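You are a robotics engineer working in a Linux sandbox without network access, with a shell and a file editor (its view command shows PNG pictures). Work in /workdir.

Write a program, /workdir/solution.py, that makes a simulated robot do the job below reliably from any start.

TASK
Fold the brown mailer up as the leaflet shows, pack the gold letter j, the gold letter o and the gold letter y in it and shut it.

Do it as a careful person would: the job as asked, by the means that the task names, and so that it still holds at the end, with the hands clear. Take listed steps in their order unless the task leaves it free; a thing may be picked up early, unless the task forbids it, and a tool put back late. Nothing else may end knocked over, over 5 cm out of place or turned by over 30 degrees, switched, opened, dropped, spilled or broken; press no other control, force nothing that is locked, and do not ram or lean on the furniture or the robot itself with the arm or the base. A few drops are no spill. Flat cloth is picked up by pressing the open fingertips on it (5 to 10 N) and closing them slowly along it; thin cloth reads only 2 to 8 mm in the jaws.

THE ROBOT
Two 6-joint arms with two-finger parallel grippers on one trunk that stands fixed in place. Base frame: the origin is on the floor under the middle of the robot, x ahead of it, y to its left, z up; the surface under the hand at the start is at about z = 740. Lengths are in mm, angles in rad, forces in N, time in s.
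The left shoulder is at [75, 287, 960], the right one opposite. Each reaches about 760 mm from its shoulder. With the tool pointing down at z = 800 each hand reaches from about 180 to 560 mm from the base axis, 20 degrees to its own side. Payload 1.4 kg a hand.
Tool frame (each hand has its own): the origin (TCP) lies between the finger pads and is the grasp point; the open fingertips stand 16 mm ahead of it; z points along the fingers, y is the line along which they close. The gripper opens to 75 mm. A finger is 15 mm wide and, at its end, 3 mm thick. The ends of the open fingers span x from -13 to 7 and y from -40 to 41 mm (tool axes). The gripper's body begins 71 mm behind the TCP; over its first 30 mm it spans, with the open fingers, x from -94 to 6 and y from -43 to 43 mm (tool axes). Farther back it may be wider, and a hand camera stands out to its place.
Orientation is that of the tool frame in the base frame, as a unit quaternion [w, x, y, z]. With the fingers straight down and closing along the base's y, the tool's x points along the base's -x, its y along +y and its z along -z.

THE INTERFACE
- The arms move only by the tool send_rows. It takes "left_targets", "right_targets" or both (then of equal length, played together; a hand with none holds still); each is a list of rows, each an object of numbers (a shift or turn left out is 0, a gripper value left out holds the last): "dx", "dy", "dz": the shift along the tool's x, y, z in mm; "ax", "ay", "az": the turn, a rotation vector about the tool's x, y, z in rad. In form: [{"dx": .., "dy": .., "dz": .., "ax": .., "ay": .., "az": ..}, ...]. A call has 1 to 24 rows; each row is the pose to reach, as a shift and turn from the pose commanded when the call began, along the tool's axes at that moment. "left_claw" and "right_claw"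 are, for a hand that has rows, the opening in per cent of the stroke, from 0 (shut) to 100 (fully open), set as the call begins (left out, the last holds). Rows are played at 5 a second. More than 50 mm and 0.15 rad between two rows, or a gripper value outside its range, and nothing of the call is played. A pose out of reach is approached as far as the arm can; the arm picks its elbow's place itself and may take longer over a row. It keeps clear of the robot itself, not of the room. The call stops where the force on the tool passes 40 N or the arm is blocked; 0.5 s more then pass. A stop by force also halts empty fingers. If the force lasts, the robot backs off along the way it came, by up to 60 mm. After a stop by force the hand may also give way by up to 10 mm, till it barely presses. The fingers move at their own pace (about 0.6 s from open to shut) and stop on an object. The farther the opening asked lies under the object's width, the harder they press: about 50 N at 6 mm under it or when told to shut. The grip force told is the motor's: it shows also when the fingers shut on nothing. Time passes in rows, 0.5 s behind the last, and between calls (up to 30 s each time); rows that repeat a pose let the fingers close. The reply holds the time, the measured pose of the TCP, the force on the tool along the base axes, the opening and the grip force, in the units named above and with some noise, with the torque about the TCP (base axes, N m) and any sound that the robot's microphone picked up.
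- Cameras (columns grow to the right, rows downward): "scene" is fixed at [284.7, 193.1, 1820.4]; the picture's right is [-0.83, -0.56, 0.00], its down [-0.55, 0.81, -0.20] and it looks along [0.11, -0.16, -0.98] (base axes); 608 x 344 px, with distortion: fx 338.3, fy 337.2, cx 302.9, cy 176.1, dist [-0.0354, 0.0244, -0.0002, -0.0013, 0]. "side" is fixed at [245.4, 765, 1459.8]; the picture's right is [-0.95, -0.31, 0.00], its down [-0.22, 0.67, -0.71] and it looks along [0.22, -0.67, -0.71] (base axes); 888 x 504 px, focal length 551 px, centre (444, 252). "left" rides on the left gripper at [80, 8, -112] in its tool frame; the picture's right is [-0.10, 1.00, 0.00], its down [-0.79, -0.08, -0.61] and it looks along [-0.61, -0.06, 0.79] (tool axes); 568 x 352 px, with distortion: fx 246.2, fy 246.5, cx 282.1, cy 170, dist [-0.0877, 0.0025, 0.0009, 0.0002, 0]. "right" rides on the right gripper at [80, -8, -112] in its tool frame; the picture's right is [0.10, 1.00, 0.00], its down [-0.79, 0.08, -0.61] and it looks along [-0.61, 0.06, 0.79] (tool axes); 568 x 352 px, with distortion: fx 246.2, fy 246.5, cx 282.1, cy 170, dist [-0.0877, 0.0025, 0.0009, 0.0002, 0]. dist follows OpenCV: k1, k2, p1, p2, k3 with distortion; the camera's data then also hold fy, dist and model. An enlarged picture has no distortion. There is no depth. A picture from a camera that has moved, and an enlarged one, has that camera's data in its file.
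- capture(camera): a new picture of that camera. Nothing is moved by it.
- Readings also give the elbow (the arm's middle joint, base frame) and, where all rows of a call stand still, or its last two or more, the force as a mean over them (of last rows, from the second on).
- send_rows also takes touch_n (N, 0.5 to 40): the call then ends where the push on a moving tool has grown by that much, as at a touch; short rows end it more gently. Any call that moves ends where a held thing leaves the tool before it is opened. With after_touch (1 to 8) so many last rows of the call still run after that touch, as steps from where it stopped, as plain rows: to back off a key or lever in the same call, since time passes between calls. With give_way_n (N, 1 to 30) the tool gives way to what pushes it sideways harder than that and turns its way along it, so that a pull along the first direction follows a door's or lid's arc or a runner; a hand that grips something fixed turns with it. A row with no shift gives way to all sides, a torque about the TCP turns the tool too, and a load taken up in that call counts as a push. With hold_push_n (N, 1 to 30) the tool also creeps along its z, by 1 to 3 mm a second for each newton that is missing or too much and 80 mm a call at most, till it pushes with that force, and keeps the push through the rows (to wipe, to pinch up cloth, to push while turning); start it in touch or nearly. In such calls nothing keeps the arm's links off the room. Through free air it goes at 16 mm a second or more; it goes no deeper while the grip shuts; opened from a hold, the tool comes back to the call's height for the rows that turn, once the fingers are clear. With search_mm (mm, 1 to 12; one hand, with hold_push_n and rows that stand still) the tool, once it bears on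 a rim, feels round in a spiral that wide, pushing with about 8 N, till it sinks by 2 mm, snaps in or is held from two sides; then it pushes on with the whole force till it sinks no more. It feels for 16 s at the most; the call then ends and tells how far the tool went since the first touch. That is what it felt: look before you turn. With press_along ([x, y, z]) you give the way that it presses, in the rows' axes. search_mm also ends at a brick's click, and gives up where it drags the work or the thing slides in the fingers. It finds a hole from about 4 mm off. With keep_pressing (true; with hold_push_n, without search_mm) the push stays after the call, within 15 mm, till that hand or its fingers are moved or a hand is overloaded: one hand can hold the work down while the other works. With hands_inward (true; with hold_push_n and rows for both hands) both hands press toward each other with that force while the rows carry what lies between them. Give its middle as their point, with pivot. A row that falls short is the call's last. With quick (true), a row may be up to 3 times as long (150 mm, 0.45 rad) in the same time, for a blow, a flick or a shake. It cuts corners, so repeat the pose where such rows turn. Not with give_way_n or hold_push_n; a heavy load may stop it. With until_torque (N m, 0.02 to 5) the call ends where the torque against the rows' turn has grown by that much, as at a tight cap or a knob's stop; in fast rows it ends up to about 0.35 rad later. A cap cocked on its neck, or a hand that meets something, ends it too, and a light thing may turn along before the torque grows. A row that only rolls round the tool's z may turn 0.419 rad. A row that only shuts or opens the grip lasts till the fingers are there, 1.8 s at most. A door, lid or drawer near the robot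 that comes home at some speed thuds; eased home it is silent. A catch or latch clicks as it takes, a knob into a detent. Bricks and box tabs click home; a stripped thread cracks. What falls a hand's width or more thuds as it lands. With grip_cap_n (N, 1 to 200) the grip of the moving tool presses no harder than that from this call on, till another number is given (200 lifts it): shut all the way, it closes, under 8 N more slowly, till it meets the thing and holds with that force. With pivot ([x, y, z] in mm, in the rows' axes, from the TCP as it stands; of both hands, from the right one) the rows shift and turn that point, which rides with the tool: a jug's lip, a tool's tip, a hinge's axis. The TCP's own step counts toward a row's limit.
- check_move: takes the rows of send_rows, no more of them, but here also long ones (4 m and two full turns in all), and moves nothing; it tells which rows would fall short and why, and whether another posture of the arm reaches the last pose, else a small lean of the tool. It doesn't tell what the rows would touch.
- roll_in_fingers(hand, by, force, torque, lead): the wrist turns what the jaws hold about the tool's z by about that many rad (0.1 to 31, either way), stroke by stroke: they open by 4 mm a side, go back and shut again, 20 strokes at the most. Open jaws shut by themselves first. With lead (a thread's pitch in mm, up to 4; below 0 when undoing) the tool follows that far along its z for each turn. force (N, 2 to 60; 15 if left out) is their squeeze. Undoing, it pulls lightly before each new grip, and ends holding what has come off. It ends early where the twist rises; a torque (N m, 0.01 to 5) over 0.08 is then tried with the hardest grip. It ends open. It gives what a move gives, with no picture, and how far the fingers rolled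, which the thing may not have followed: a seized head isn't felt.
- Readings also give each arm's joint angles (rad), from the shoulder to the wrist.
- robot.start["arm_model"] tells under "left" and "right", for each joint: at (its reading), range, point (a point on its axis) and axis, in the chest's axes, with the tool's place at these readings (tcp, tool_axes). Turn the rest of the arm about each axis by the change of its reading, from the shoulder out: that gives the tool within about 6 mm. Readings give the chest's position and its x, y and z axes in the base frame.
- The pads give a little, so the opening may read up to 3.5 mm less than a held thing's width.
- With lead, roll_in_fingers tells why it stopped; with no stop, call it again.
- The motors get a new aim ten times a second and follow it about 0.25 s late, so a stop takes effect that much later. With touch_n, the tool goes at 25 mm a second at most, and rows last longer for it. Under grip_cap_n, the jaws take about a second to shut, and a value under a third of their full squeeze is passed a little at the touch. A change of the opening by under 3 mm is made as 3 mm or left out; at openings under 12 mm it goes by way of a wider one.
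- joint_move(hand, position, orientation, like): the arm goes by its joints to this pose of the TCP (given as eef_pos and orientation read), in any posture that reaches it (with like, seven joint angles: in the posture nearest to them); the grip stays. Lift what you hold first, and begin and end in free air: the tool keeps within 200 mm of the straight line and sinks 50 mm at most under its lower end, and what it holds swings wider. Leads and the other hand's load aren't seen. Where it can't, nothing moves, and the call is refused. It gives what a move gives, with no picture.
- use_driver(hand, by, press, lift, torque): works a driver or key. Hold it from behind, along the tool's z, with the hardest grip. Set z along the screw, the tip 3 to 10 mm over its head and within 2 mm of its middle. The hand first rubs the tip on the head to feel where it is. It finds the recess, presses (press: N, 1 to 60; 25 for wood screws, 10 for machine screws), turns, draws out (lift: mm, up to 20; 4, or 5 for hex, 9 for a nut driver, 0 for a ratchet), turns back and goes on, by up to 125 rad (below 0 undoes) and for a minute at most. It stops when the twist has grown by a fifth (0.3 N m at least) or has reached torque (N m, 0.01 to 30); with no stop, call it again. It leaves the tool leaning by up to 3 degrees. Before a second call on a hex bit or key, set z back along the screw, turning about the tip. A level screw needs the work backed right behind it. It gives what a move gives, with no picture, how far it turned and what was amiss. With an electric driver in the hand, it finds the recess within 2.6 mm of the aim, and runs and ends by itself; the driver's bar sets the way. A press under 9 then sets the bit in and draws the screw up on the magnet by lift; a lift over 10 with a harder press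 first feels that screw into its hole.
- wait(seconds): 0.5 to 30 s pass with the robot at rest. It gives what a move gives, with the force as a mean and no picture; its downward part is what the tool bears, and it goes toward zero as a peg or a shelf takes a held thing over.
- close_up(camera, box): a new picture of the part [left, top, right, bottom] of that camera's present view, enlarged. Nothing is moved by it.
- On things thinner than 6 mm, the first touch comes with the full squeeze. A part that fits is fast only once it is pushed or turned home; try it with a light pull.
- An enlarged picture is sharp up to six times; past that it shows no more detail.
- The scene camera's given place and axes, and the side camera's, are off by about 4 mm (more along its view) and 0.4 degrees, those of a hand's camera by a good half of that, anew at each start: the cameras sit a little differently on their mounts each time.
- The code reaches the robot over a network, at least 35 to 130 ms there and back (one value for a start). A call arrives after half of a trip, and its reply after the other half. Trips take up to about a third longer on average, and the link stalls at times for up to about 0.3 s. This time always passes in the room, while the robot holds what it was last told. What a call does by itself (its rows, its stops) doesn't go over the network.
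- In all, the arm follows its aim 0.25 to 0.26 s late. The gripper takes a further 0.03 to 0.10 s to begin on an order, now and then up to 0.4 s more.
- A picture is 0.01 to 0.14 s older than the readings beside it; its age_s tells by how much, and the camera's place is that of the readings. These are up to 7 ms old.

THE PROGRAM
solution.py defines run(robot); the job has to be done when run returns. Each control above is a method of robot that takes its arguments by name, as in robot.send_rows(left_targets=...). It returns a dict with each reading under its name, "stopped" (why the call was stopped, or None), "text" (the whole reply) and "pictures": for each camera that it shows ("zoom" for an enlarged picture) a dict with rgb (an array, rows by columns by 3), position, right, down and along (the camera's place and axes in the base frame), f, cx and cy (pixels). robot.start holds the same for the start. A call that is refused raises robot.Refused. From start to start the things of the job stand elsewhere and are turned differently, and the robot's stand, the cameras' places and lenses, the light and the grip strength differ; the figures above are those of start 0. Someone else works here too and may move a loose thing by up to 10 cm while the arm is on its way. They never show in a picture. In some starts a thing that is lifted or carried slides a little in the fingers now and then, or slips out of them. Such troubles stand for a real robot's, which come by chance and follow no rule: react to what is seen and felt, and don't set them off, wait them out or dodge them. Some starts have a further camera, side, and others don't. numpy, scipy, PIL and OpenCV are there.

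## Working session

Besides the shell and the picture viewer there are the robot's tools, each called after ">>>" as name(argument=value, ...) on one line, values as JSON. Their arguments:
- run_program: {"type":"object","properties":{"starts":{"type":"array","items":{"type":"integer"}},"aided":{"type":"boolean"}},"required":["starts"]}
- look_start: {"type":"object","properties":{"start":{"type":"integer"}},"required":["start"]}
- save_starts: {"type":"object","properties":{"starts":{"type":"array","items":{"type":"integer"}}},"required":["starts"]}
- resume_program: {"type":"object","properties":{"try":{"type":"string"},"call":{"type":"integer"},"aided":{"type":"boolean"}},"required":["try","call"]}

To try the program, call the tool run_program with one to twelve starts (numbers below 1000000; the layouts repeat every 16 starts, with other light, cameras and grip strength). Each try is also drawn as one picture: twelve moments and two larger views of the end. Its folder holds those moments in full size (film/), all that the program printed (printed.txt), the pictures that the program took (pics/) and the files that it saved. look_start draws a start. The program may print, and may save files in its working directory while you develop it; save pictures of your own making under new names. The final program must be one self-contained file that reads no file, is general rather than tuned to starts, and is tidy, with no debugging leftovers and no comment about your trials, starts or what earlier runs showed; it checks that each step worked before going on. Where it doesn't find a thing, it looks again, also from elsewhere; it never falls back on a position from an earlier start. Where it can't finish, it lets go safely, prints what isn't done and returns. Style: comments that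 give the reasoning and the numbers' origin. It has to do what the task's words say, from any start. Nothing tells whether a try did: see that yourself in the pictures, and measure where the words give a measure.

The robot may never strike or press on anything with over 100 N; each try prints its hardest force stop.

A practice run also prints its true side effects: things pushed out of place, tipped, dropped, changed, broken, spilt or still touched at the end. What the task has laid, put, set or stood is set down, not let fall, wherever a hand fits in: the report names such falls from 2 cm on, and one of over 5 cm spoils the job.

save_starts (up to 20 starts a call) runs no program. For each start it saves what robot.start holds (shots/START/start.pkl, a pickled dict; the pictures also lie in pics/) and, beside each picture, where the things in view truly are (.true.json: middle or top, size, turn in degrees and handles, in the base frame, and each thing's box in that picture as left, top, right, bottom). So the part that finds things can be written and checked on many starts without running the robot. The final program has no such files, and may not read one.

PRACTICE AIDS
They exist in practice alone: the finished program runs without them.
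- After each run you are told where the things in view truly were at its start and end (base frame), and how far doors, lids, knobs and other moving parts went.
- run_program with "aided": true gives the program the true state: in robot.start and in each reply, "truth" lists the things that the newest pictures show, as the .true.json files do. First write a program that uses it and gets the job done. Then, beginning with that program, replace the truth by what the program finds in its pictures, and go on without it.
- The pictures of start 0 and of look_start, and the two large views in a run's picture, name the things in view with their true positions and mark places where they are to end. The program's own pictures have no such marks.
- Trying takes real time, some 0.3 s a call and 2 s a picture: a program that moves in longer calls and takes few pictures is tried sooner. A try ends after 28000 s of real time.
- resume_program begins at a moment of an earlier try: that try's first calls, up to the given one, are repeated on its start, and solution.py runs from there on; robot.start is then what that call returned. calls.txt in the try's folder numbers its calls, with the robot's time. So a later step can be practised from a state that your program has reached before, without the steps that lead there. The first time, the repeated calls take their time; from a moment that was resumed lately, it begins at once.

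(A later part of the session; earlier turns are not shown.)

View /workdir/pics/all_scene.png

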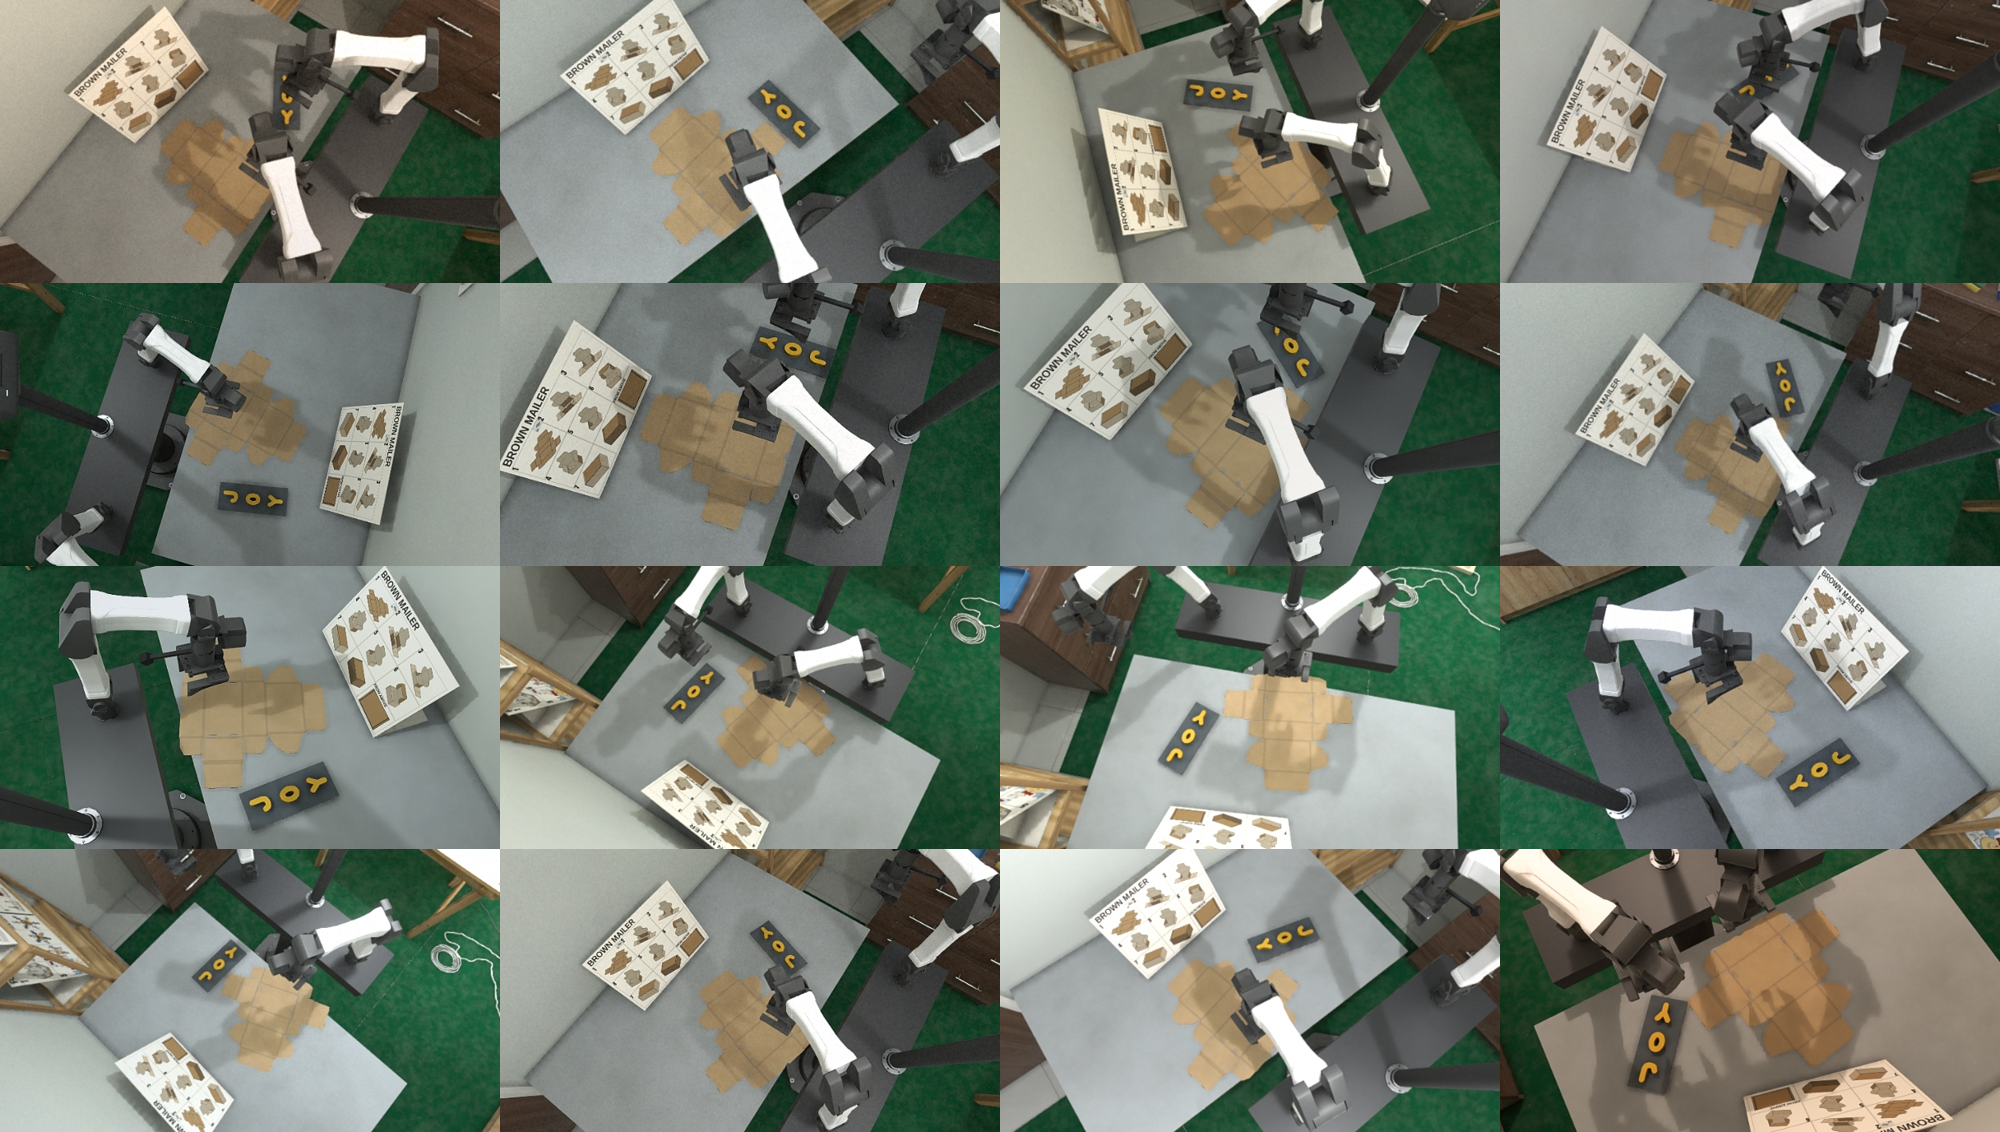

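View /workdir/pics/all_side.png

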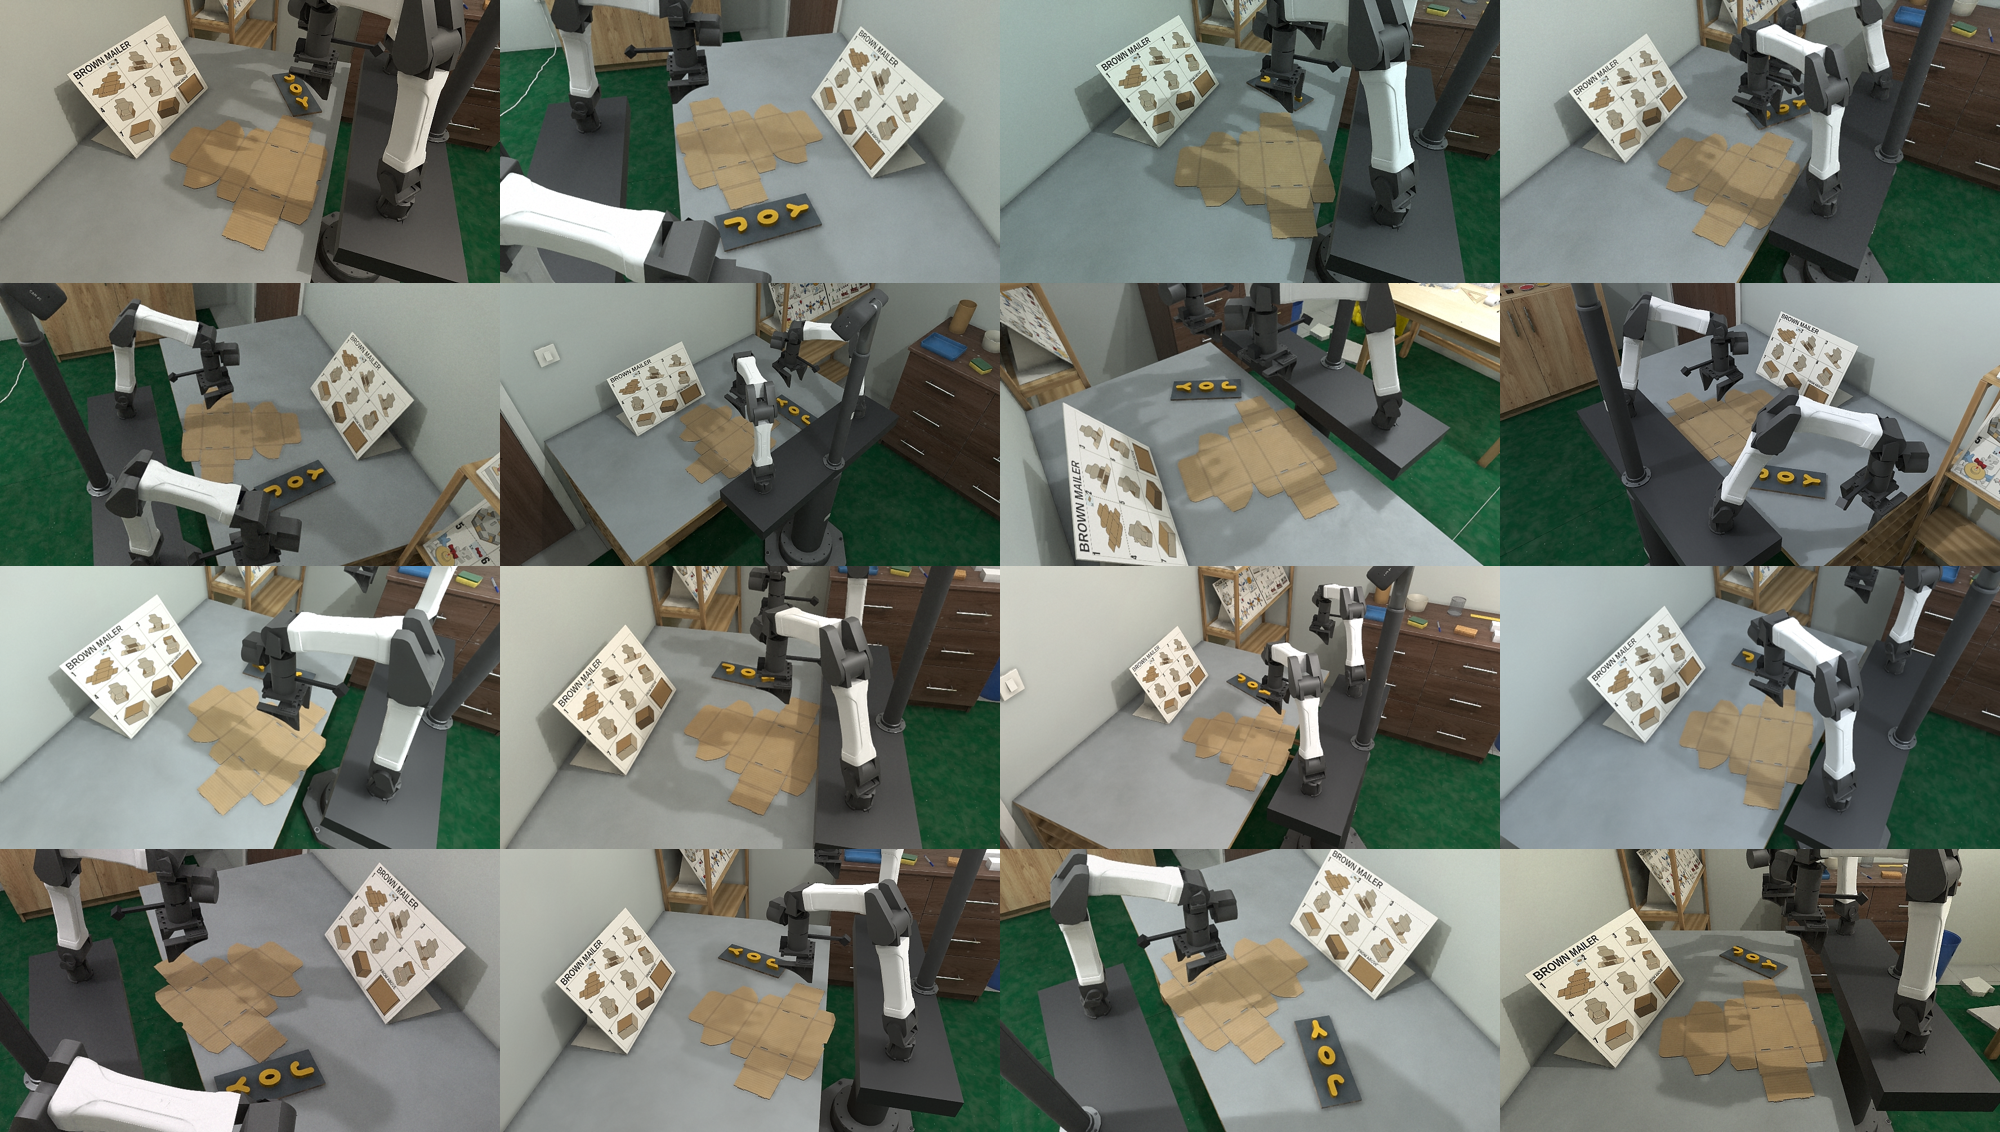

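```bash
cd /workdir; cat > solution.py <<'E'
import numpy as np, pickle
def run(robot):
    r=robot.close_up(camera='side', box=[110,20,380,290]); print(r['text'])
    r=robot.close_up(camera='side', box=[130,100,250,200])
    r=robot.close_up(camera='side', box=[210,50,330,150])
    r=robot.close_up(camera='side', box=[190,160,310,270])
    r=robot.close_up(camera='side', box=[270,90,380,210])
    r=robot.close_up(camera='side', box=[290,190,600,460])
    r=robot.joint_move(hand='left', position=[200,520,1000], orientation=[0,0,1,0]); print(r['text'])
    r=robot.joint_move(hand='right', position=[200,-520,1000], orientation=[0,0,1,0]); print(r['text'])
    r=robot.capture(camera='scene')
    r=robot.close_up(camera='scene', box=[70,0,250,180])
    r=robot.close_up(camera='scene', box=[180,130,360,310])
    print({k:v for k,v in r['pictures']['zoom'].items() if k!='rgb'}, r['pictures']['zoom']['rgb'].shape)
    r=robot.send_rows(left_targets=[{'dz':10}]); print(r['text']); print(r.keys(), r['pictures'].keys())
    r=robot.check_move(left_targets=[{'dz':10},{'dz':500}]); print(r['text']); print(r.keys())
    print([x for x in dir(robot)])
E
```

```text
(no output)
```

>>> run_program(starts=[0], aided=true)

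```text
start 0: the program ran to its end; ended at 6 s after 13 calls; force stops 0; side effects: none; picture: runs/002_start0/film.png
truly, at the start (base frame, mm): brown mailer middle [359.0, 178.0, 741.0], turned -94.0 degrees; gold letter j middle [430.0, -298.0, 757.0], turned -148.0 degrees; brown mailer inside top [363.0, 177.0, 743.0], turned -94.0 degrees; gold letter o middle [384.0, -223.0, 757.0], turned -148.0 degrees; gold letter y middle [338.0, -148.0, 757.0], turned -148.0 degrees; brown mailer right front ear middle [253.0, 62.0, 741.0], turned to -0.0 degrees (shut 90.0, open 0.0); brown mailer front wall middle [260.0, 184.0, 741.0], turned to 0.0 degrees (shut 90.0, open 0.0); brown mailer right outer wall middle [350.0, 42.0, 741.0], turned to 0.0 degrees (shut 90.0, open 0.0); order board middle [384.0, -223.0, 744.0], turned -148.0 degrees; brown mailer right wall top middle [347.0, 1.0, 741.0], turned to 0.0 degrees (shut 90.0, open 0.0); brown mailer right inner wall middle [345.0, -39.0, 741.0], turned to 0.0 degrees (shut 90.0, open 0.0); brown mailer right back ear middle [448.0, 49.0, 741.0], turned to 0.0 degrees (shut 90.0, open 0.0); brown mailer back wall middle [458.0, 171.0, 741.0], turned to -0.0 degrees (shut 90.0, open 0.0); brown mailer left front ear middle [269.0, 306.0, 741.0], turned to -0.0 degrees (shut 90.0, open 0.0); brown mailer left outer wall middle [368.0, 313.0, 741.0], turned to 0.0 degrees (shut 90.0, open 0.0); brown mailer right lid wing middle [547.0, 50.0, 741.0], turned to 0.0 degrees (shut 90.0, open 0.0)
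truly, at the end (base frame, mm): brown mailer middle [359.0, 178.0, 741.0], turned -94.0 degrees; gold letter j middle [430.0, -298.0, 757.0], turned -148.0 degrees; brown mailer inside top [363.0, 177.0, 743.0], turned -94.0 degrees; gold letter o middle [384.0, -223.0, 757.0], turned -148.0 degrees; gold letter y middle [338.0, -148.0, 757.0], turned -148.0 degrees; brown mailer left inner wall middle [373.0, 394.0, 741.0], turned to 0.0 degrees (shut 90.0, open 0.0); brown mailer left front ear middle [269.0, 306.0, 741.0], turned to -0.0 degrees (shut 90.0, open 0.0); brown mailer left wall top middle [370.0, 354.0, 741.0], turned to 0.0 degrees (shut 90.0, open 0.0); brown mailer left outer wall middle [368.0, 313.0, 741.0], turned to 0.0 degrees (shut 90.0, open 0.0); brown mailer front wall middle [260.0, 184.0, 741.0], turned to 0.0 degrees (shut 90.0, open 0.0); brown mailer left back ear middle [464.0, 294.0, 741.0], turned to 0.0 degrees (shut 90.0, open 0.0); order board middle [384.0, -223.0, 744.0], turned -148.0 degrees
truly, parts that move: brown mailer right front ear turns from 90 (shut) to 0 (open) degrees: -0 at the start, -0 to -0 on the way, -0 at the end; brown mailer front wall turns from 90 (shut) to 0 (open) degrees: 0 at the start, 0 to 0 on the way, 0 at the end; brown mailer right outer wall turns from 90 (shut) to 0 (open) degrees: 0 at the start, 0 to 0 on the way, 0 at the end; brown mailer right wall top turns from 90 (shut) to 0 (open) degrees: 0 at the start, 0 to 0 on the way, 0 at the end; brown mailer right inner wall turns from 90 (shut) to 0 (open) degrees: 0 at the start, 0 to 0 on the way, 0 at the end; brown mailer right back ear turns from 90 (shut) to 0 (open) degrees: 0 at the start, 0 to 0 on the way, 0 at the end; brown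 mailer back wall turns from 90 (shut) to 0 (open) degrees: -0 at the start, -0 to -0 on the way, -0 at the end; brown mailer left front ear turns from 90 (shut) to 0 (open) degrees: -0 at the start, -0 to -0 on the way, -0 at the end
 1.388, 1.581, -0.869]
left_elbow: [82.9, 327.1, 1224.0]
right_eef_pos: [200.9, -523.6, 999.8]
right_orientation: [-0.002, -0.001, 1.0, -0.004]
right_wrist_force: [0.5, -0.2, 1.5]
right_ft_torque: [0.0, 0.04, -0.05]
right_width: 74.9
right_grasp_force: 0.0
right_joint angles: [-0.874, 0.065, 0.0, 1.681, 1.391, 1.58, -0.876]
right_elbow: [83.9, -328.9, 1223.2]
chest position: [-0.0, -0.1, 960.2]
chest axes: [[1.0, -0.0001, 0.0], [0.0001, 1.0, 0.0], [0.0, 0.0, 1.0]]
{'position': array([ 284.7,  193.1, 1820.4]), 'right': array([-0.8266, -0.5628,  0.    ]), 'down': array([-0.552 ,  0.8107, -0.1951]), 'along': array([ 0.1098, -0.1613, -0.9808]), 'f': 643.0, 'cx': 366.8, 'cy': 88.1, 'age_s': 0.087} (346, 608, 3)
time_s: 5.8
left_eef_pos: [199.1, 520.6, 990.1]
left_orientation: [-0.005, -0.002, 1.0, 0.003]
left_wrist_force: [1.6, 1.3, 0.4]
left_ft_torque: [0.03, 0.08, 0.01]
left_width: 74.9
left_grasp_force: 0.0
left_joint angles: [-0.873, 0.058, 0.0, 1.73, 1.358, 1.581, -0.869]
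left_elbow: [82.9, 327.1, 1224.0]
right_eef_pos: [200.7, -523.1, 1000.0]
right_orientation: [-0.003, -0.001, 1.0, -0.004]
right_wrist_force: [0.9, -0.7, 0.4]
right_ft_torque: [-0.01, 0.03, 0.01]
right_width: 74.9
right_grasp_force: 0.2
right_joint angles: [-0.874, 0.065, 0.0, 1.681, 1.393, 1.58, -0.876]
right_elbow: [84.0, -328.2, 1223.1]
left joints allow a turn about the tool's z of: [1.047, -3.142]
chest position: [-0.0, -0.1, 960.2]
chest axes: [[1.0, 0.0, 0.0], [0.0, 1.0, 0.0], [0.0, 0.0, 1.0]]
dict_keys(['stopped', 'text', 'time_s', 'left_eef_pos', 'left_orientation', 'left_wrist_force', 'left_ft_torque', 'left_width', 'left_grasp_force', 'left_joint angles', 'left_elbow', 'right_eef_pos', 'right_orientation', 'right_wrist_force', 'right_ft_torque', 'right_width', 'right_grasp_force', 'right_joint angles', 'right_elbow', "left joints allow a turn about the tool's z of", 'chest position', 'chest axes', 'truth', 'pictures']) dict_keys([])
every row is in reach
dict_keys(['stopped', 'text', 'every row is in reach', 'truth', 'pictures'])
['Refused', '__class__', '__delattr__', '__dict__', '__dir__', '__doc__', '__eq__', '__firstlineno__', '__format__', '__ge__', '__getattr__', '__getattribute__', '__getstate__', '__gt__', '__hash__', '__init__', '__init_subclass__', '__le__', '__lt__', '__module__', '__ne__', '__new__', '__reduce__', '__reduce_ex__', '__repr__', '__setattr__', '__sizeof__', '__static_attributes__', '__str__', '__subclasshook__', '__weakref__', '_answer', '_n', 'start']
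```

```bash
cd /workdir; ls -R runs/002_start0 | head -60; cat runs/002_start0/calls.txt; head -c 1500 runs/002_start0/printed.txt
```

```text
runs/002_start0:
calls.txt
film
film.png
pics
printed.txt
solution.py

runs/002_start0/film:
00_0s.png
01_0s.png
02_0s.png
03_5s.png
04_5s.png
05_5s.png
06_5s.png
07_5s.png
08_5s.png
09_6s.png
10_6s.png
11_6s.png

runs/002_start0/pics:
000_left.json
000_left.png
000_right.json
000_right.png
000_scene.json
000_scene.png
000_side.json
000_side.png
001_zoom.json
001_zoom.png
002_zoom.json
002_zoom.png
003_zoom.json
003_zoom.png
004_zoom.json
004_zoom.png
005_zoom.json
005_zoom.png
006_zoom.json
006_zoom.png
009_scene.json
009_scene.png
010_zoom.json
010_zoom.png
011_zoom.json
011_zoom.png
1 0.1 s close_up
2 0.3 s close_up
3 0.4 s close_up
4 0.6 s close_up
5 0.7 s close_up
6 0.8 s close_up
7 2.7 s joint_move
8 4.4 s joint_move
9 4.6 s capture
10 4.7 s close_up
11 4.9 s close_up
12 5.8 s send_rows
13 6.0 s check_move
1.87 times; it has an f, cx and cy of its own
time_s: 2.7
left_eef_pos: [200.9, 522.7, 1000.2]
left_orientation: [-0.002, -0.002, 1.0, 0.007]
left_wrist_force: [1.7, 0.2, -0.3]
left_ft_torque: [0.04, 0.01, 0.01]
left_width: 74.9
left_grasp_force: 0.1
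left_joint angles: [-0.871, 0.059, 0.0, 1.686, 1.388, 1.581, -0.869]
left_elbow: [82.9, 327.1, 1224.0]
right_eef_pos: [288.7, -166.1, 1006.5]
right_orientation: [0.0, -0.002, 1.0, 0.003]
right_wrist_force: [0.4, -0.9, 0.3]
right_ft_torque: [0.0, 0.01, -0.02]
right_width: 74.9
right_grasp_force: 0.0
right_joint angles: [0.452, 0.12, 0.0, 1.592, 1.426, 1.564, 0.449]
right_elbow: [107.1, -276.8, 1221.9]
chest position: [-0.0, -0.1, 960.2]
chest axes: [[1.0, 0.0001, 0.0], [-0.0001, 1.0, 0.0], [0.0, 0.0, 1.0]]
time_s: 4.4
left_eef_pos: [200.8, 522.8, 1000.1]
left_orientation: [-0.002, -0.002, 1.0, 0.007]
left_wrist_force: [-0.1, -0.4, 0.1]
left_ft_torque: [0.03, 0.0, 0.02]
left_width: 74.9
left_grasp_force: 0.0
left_joint angles: [-0.873, 0.059, 0.0, 1.686, 1.388, 1.581, -0.869]
left_elbow: [82.9, 327.1, 1224.0]
right_eef_pos: [200.9, -523.6, 999.8]
right_orientation: [-0.002, -0.001, 1.0, -0.004]
right_wrist_force: [0.5, -0.2, 1.5]
right_ft_torque: [0.0, 0.04, -0.05]
right_width: 74.9
right_grasp_force: 0.0
right_joint angles: [-0.874, 0.065, 0.0, 1.681, 1.391, 1.58, -0.876]
right_elbow: [83.9, -328.9, 1223.2]
chest position: [-0.0, -0.1, 960.2]
chest axes: [[1.0, -0.0001, 0.0], [0.0001, 1.0, 0.0], [0.0, 0.0, 1.0]]
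{'position': array
```

View /workdir/runs/002_start0/pics/001_zoom.png

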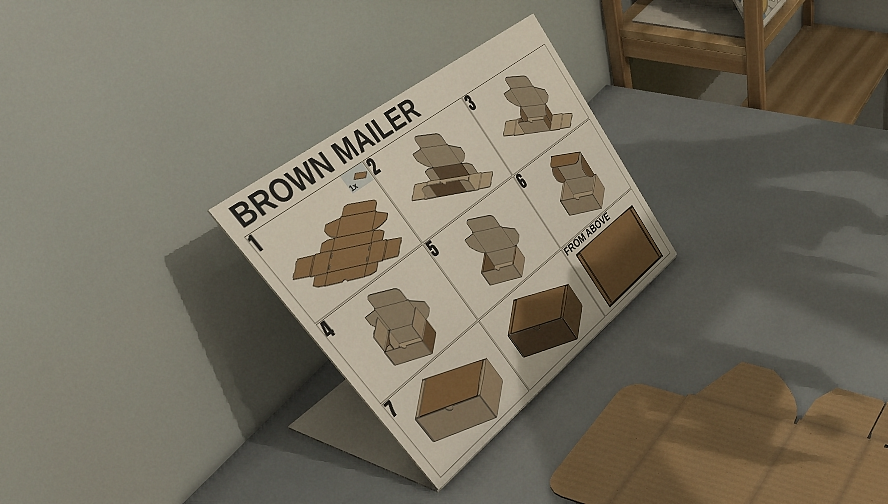

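View /workdir/runs/002_start0/pics/002_zoom.png

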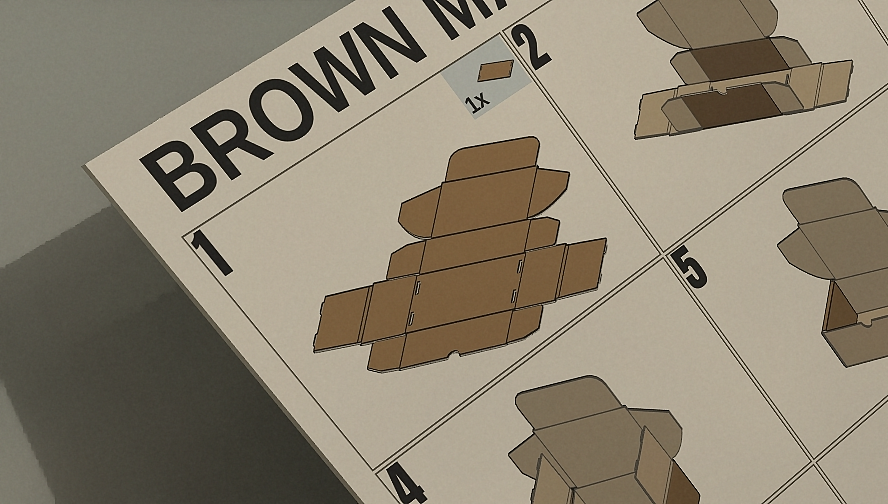

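View /workdir/runs/002_start0/pics/003_zoom.png

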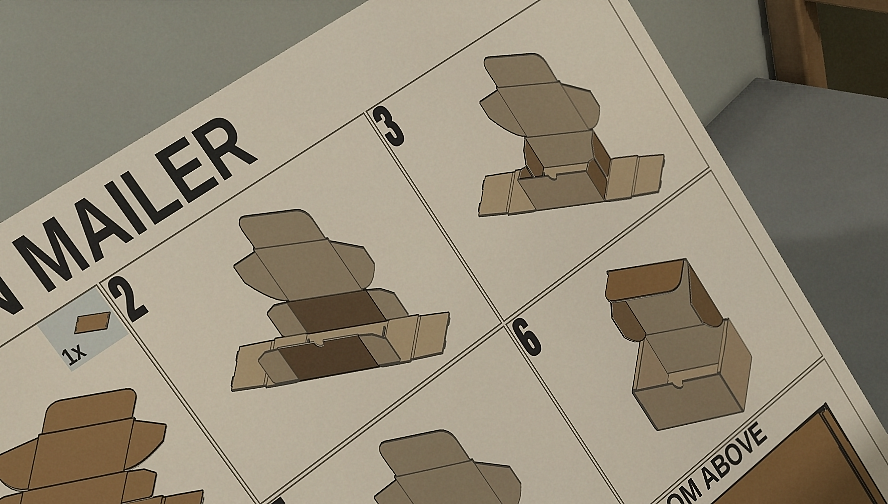

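View /workdir/runs/002_start0/pics/004_zoom.png

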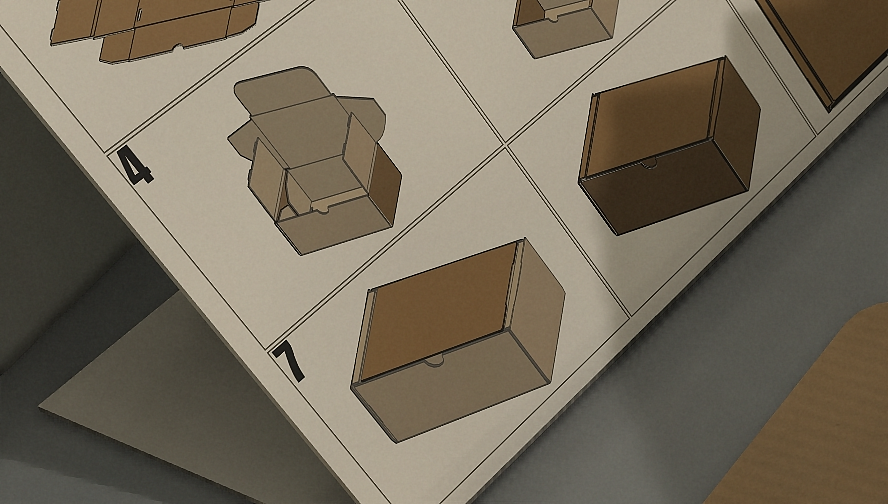

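View /workdir/runs/002_start0/pics/005_zoom.png

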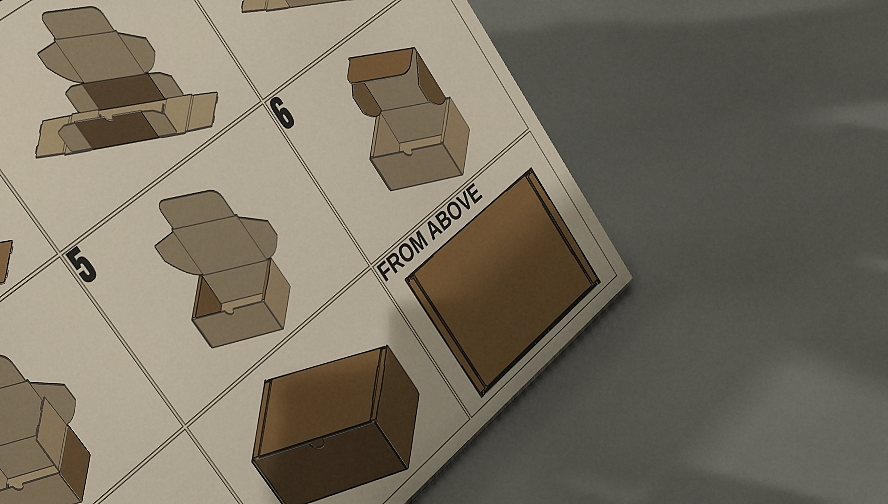

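View /workdir/runs/002_start0/pics/006_zoom.png

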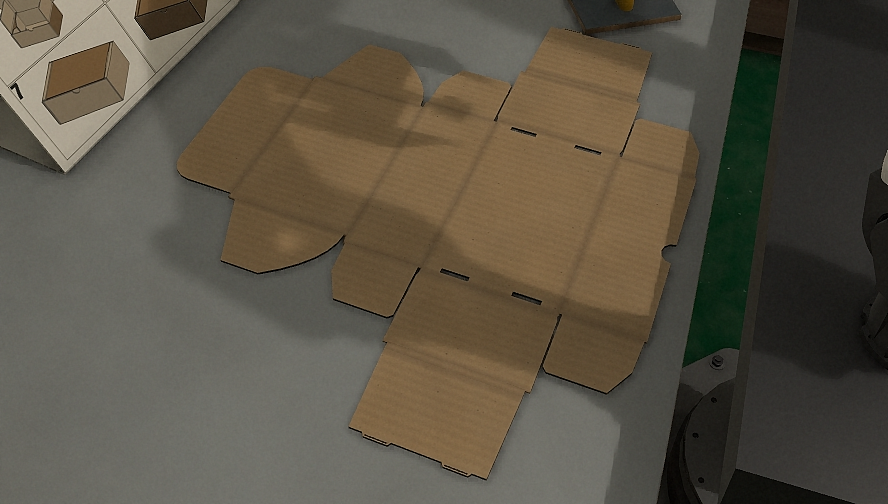

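View /workdir/runs/002_start0/film.png

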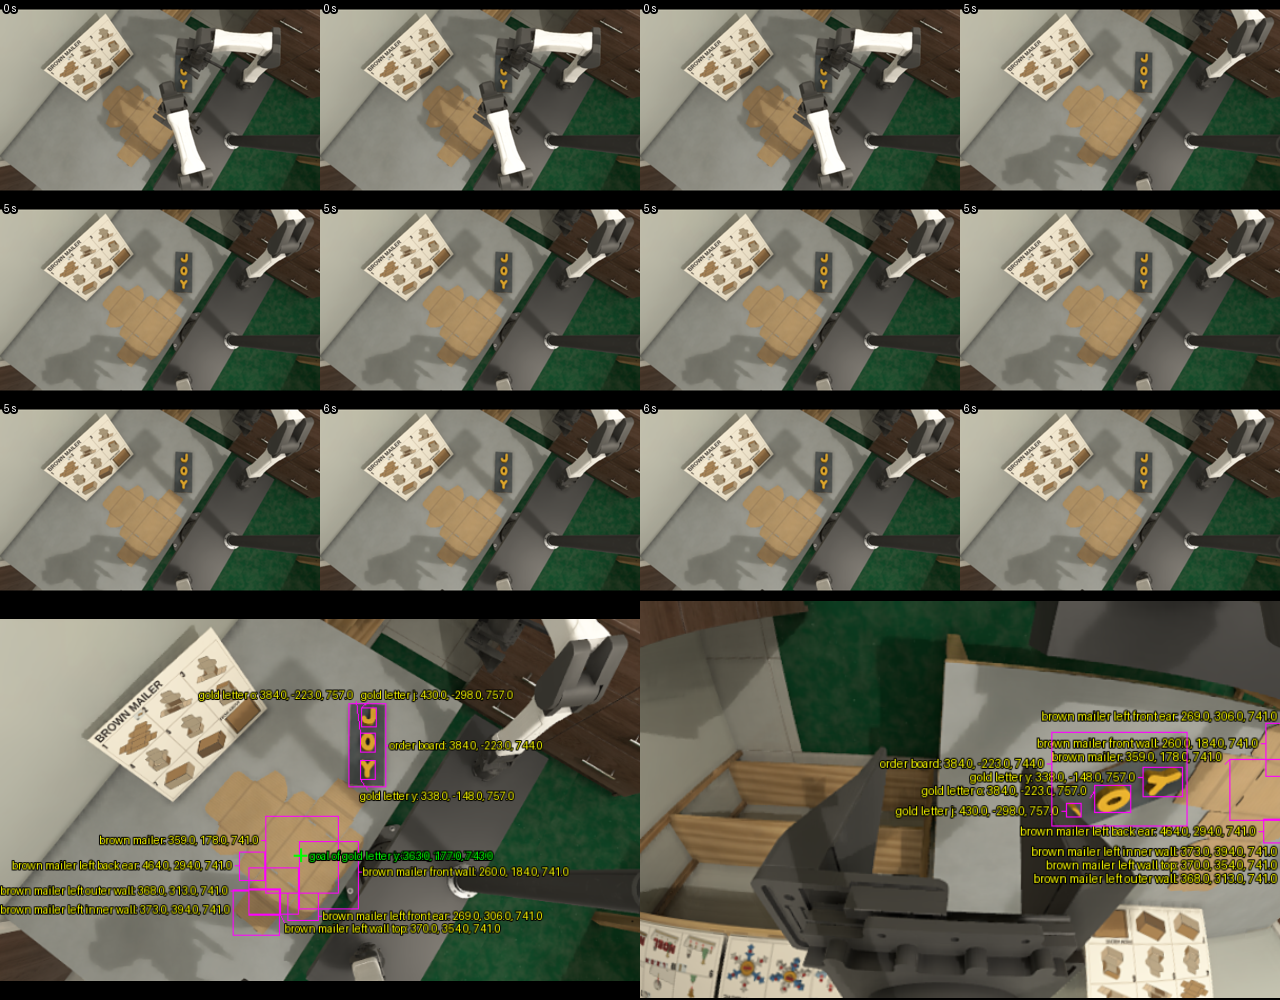

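```bash
cd /workdir; pip list 2>/dev/null | head -40; which gcc g++ cc; cat > solution.py <<'E'
import numpy as np, pickle
from scipy.spatial.transform import Rotation as Ro
def quat(R):
    q=Ro.from_matrix(R).as_quat(); return [q[3],q[0],q[1],q[2]]
def proj(c,P):
    d=np.array(P)-c['position']; z=d@c['along']
    return np.array([c['cx']+c['f']*(d@c['right'])/z, c['cy']+c['f']*(d@c['down'])/z])
def run(robot):
    c=robot.start['pictures']['side']
    r=robot.joint_move(hand='right', position=[200,-520,1000], orientation=[0,0,1,0])
    a=np.array(c['along']); rt=np.array(c['right']); dn=np.array(c['down'])
    P=np.array(c['position'])+a*620-rt*120
    views=[(-a,-rt),(a,-rt),(dn,-rt),(-dn,-rt)]
    for claw in (100,0):
      for (x,z) in views:
        R=np.array([x,np.cross(z,x),z]).T
        try:
            r=robot.joint_move(hand='left', position=list(P), orientation=quat(R))
        except robot.Refused as e:
            print('refused',e); continue
        r=robot.send_rows(left_targets=[{}]*4,left_claw=claw)
        print(r['left_eef_pos'],r['left_orientation'],r['left_width'],r['left_joint angles'])
        u=proj(c,P-z*90)
        robot.close_up(camera='side',box=[u[0]-150,u[1]-110,u[0]+150,u[1]+110])
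        u=proj(c,P-z*30)
        robot.close_up(camera='side',box=[u[0]-70,u[1]-42,u[0]+70,u[1]+42])
      robot.capture(camera='left')
E
```

```text
which: no gcc in (/usr/local/sbin:/usr/local/bin:/usr/sbin:/usr/bin:/sbin:/bin)
which: no g++ in (/usr/local/sbin:/usr/local/bin:/usr/sbin:/usr/bin:/sbin:/bin)
which: no cc in (/usr/local/sbin:/usr/local/bin:/usr/sbin:/usr/bin:/sbin:/bin)
```

>>> run_program(starts=[0])

```text
start 0: the program ran to its end; ended at 16 s after 23 calls; force stops 0; side effects: none; picture: runs/003_start0/film.png
truly, at the start (base frame, mm): brown mailer middle [359.0, 178.0, 741.0], turned -94.0 degrees; gold letter j middle [430.0, -298.0, 757.0], turned -148.0 degrees; brown mailer inside top [363.0, 177.0, 743.0], turned -94.0 degrees; gold letter o middle [384.0, -223.0, 757.0], turned -148.0 degrees; gold letter y middle [338.0, -148.0, 757.0], turned -148.0 degrees; brown mailer right front ear middle [253.0, 62.0, 741.0], turned to -0.0 degrees (shut 90.0, open 0.0); brown mailer front wall middle [260.0, 184.0, 741.0], turned to 0.0 degrees (shut 90.0, open 0.0); brown mailer right outer wall middle [350.0, 42.0, 741.0], turned to 0.0 degrees (shut 90.0, open 0.0); order board middle [384.0, -223.0, 744.0], turned -148.0 degrees; brown mailer right wall top middle [347.0, 1.0, 741.0], turned to 0.0 degrees (shut 90.0, open 0.0); brown mailer right inner wall middle [345.0, -39.0, 741.0], turned to 0.0 degrees (shut 90.0, open 0.0); brown mailer right back ear middle [448.0, 49.0, 741.0], turned to 0.0 degrees (shut 90.0, open 0.0); brown mailer back wall middle [458.0, 171.0, 741.0], turned to -0.0 degrees (shut 90.0, open 0.0); brown mailer left front ear middle [269.0, 306.0, 741.0], turned to -0.0 degrees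 (shut 90.0, open 0.0); brown mailer left outer wall middle [368.0, 313.0, 741.0], turned to 0.0 degrees (shut 90.0, open 0.0); brown mailer right lid wing middle [547.0, 50.0, 741.0], turned to 0.0 degrees (shut 90.0, open 0.0)
truly, at the end (base frame, mm): brown mailer middle [359.0, 178.0, 741.0], turned -94.0 degrees; gold letter j middle [430.0, -298.0, 757.0], turned -148.0 degrees; brown mailer inside top [363.0, 177.0, 743.0], turned -94.0 degrees; gold letter o middle [384.0, -223.0, 757.0], turned -148.0 degrees; gold letter y middle [338.0, -148.0, 757.0], turned -148.0 degrees; brown mailer left back ear middle [464.0, 294.0, 741.0], turned to 0.0 degrees (shut 90.0, open 0.0); brown mailer left inner wall middle [373.0, 394.0, 741.0], turned to 0.0 degrees (shut 90.0, open 0.0); brown mailer left lid wing middle [562.0, 280.0, 741.0], turned to 0.0 degrees (shut 90.0, open 0.0); brown mailer left wall top middle [370.0, 354.0, 741.0], turned to 0.0 degrees (shut 90.0, open 0.0); brown mailer left outer wall middle [368.0, 313.0, 741.0], turned to 0.0 degrees (shut 90.0, open 0.0); brown mailer back wall middle [458.0, 171.0, 741.0], turned to -0.0 degrees (shut 90.0, open 0.0); brown mailer lid middle [555.0, 165.0, 741.0], turned to -0.0 degrees (shut 90.0, open 0.0); brown mailer left front ear middle [269.0, 306.0, 741.0], turned to -0.0 degrees (shut 90.0, open 0.0); brown mailer tuck flap middle [648.0, 159.0, 741.0], turned to -0.0 degrees (shut 90.0, open 0.0); brown mailer front wall middle [260.0, 184.0, 741.0], turned to 0.0 degrees (shut 90.0, open 0.0); order board middle [384.0, -223.0, 744.0], turned -148.0 degrees
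truly, parts that move: brown mailer right front ear turns from 90 (shut) to 0 (open) degrees: -0 at the start, -0 to -0 on the way, -0 at the end; brown mailer front wall turns from 90 (shut) to 0 (open) degrees: 0 at the start, 0 to 0 on the way, 0 at the end; brown mailer right outer wall turns from 90 (shut) to 0 (open) degrees: 0 at the start, 0 to 0 on the way, 0 at the end; brown mailer right wall top turns from 90 (shut) to 0 (open) degrees: 0 at the start, 0 to 0 on the way, 0 at the end; brown mailer right inner wall turns from 90 (shut) to 0 (open) degrees: 0 at the start, 0 to 0 on the way, 0 at the end; brown mailer right back ear turns from 90 (shut) to 0 (open) degrees: 0 at the start, 0 to 0 on the way, 0 at the end; brown mailer back wall turns from 90 (shut) to 0 (open) degrees: -0 at the start, -0 to -0 on the way, -0 at the end; brown mailer left front ear turns from 90 (shut) to 0 (open) degrees: -0 at the start, -0 to -0 on the way, -0 at the end
refused it found no way there; nothing moved
[497.6, 385.9, 1020.7] [0.688, -0.369, 0.604, -0.162] 74.9 [-0.23, -0.007, 0.0, 2.564, -0.984, 1.658, 0.778]
[495.3, 387.0, 1021.3] [0.603, 0.163, 0.687, 0.371] 74.9 [-0.019, 0.031, 0.0, 2.529, -0.993, 1.869, -0.787]
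refused it found no way there; nothing moved
refused it found no way there; nothing moved
[496.9, 386.2, 1020.6] [0.686, -0.372, 0.603, -0.164] 0.0 [-0.234, -0.009, 0.0, 2.566, -0.984, 1.656, 0.787]
[496.2, 386.6, 1021.4] [0.603, 0.165, 0.687, 0.37] 0.0 [-0.019, 0.033, 0.0, 2.525, -0.988, 1.866, -0.785]
refused it found no way there; nothing moved
```

```bash
cd /workdir; python3 -c "
import pkgutil; print([m.name for m in pkgutil.iter_modules() if 'site' in str(m.module_finder)])"; ls runs/003_start0/pics | grep png; cat > mont.py <<'E'
import sys
from PIL import Image, ImageDraw
def mont(files,out,cols=2,w=None):
    ims=[Image.open(f).convert('RGB') for f in files]
    if w: ims=[m.resize((w,int(m.height*w/m.width)),Image.LANCZOS) for m in ims]
    W=max(m.width for m in ims);H=max(m.height for m in ims)
    rows=(len(ims)+cols-1)//cols
    M=Image.new('RGB',(W*cols,H*rows))
    for i,m in enumerate(ims):
        ImageDraw.Draw(m).text((3,3),files[i].split('/')[-1],fill=(255,255,0))
        M.paste(m,((i%cols)*W,(i//cols)*H))
    M.save(out)
if __name__=='__main__':
    mont(sys.argv[4:],sys.argv[1],int(sys.argv[2]),int(sys.argv[3]) or None)
E
python3 mont.py pics/m.png 2 800 $(ls runs/003_start0/pics/*zoom.png)
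```

```text
['OpenGL', 'PIL', 'absl', 'etils', 'fsspec', 'glfw', 'importlib_resources', 'mujoco', 'numpy', 'scipy', 'typing_extensions', 'zipp']
000_left.png
000_right.png
000_scene.png
000_side.png
005_zoom.png
007_zoom.png
010_zoom.png
011_zoom.png
013_left.png
018_zoom.png
019_zoom.png
023_zoom.png
024_zoom.png
026_left.png
```

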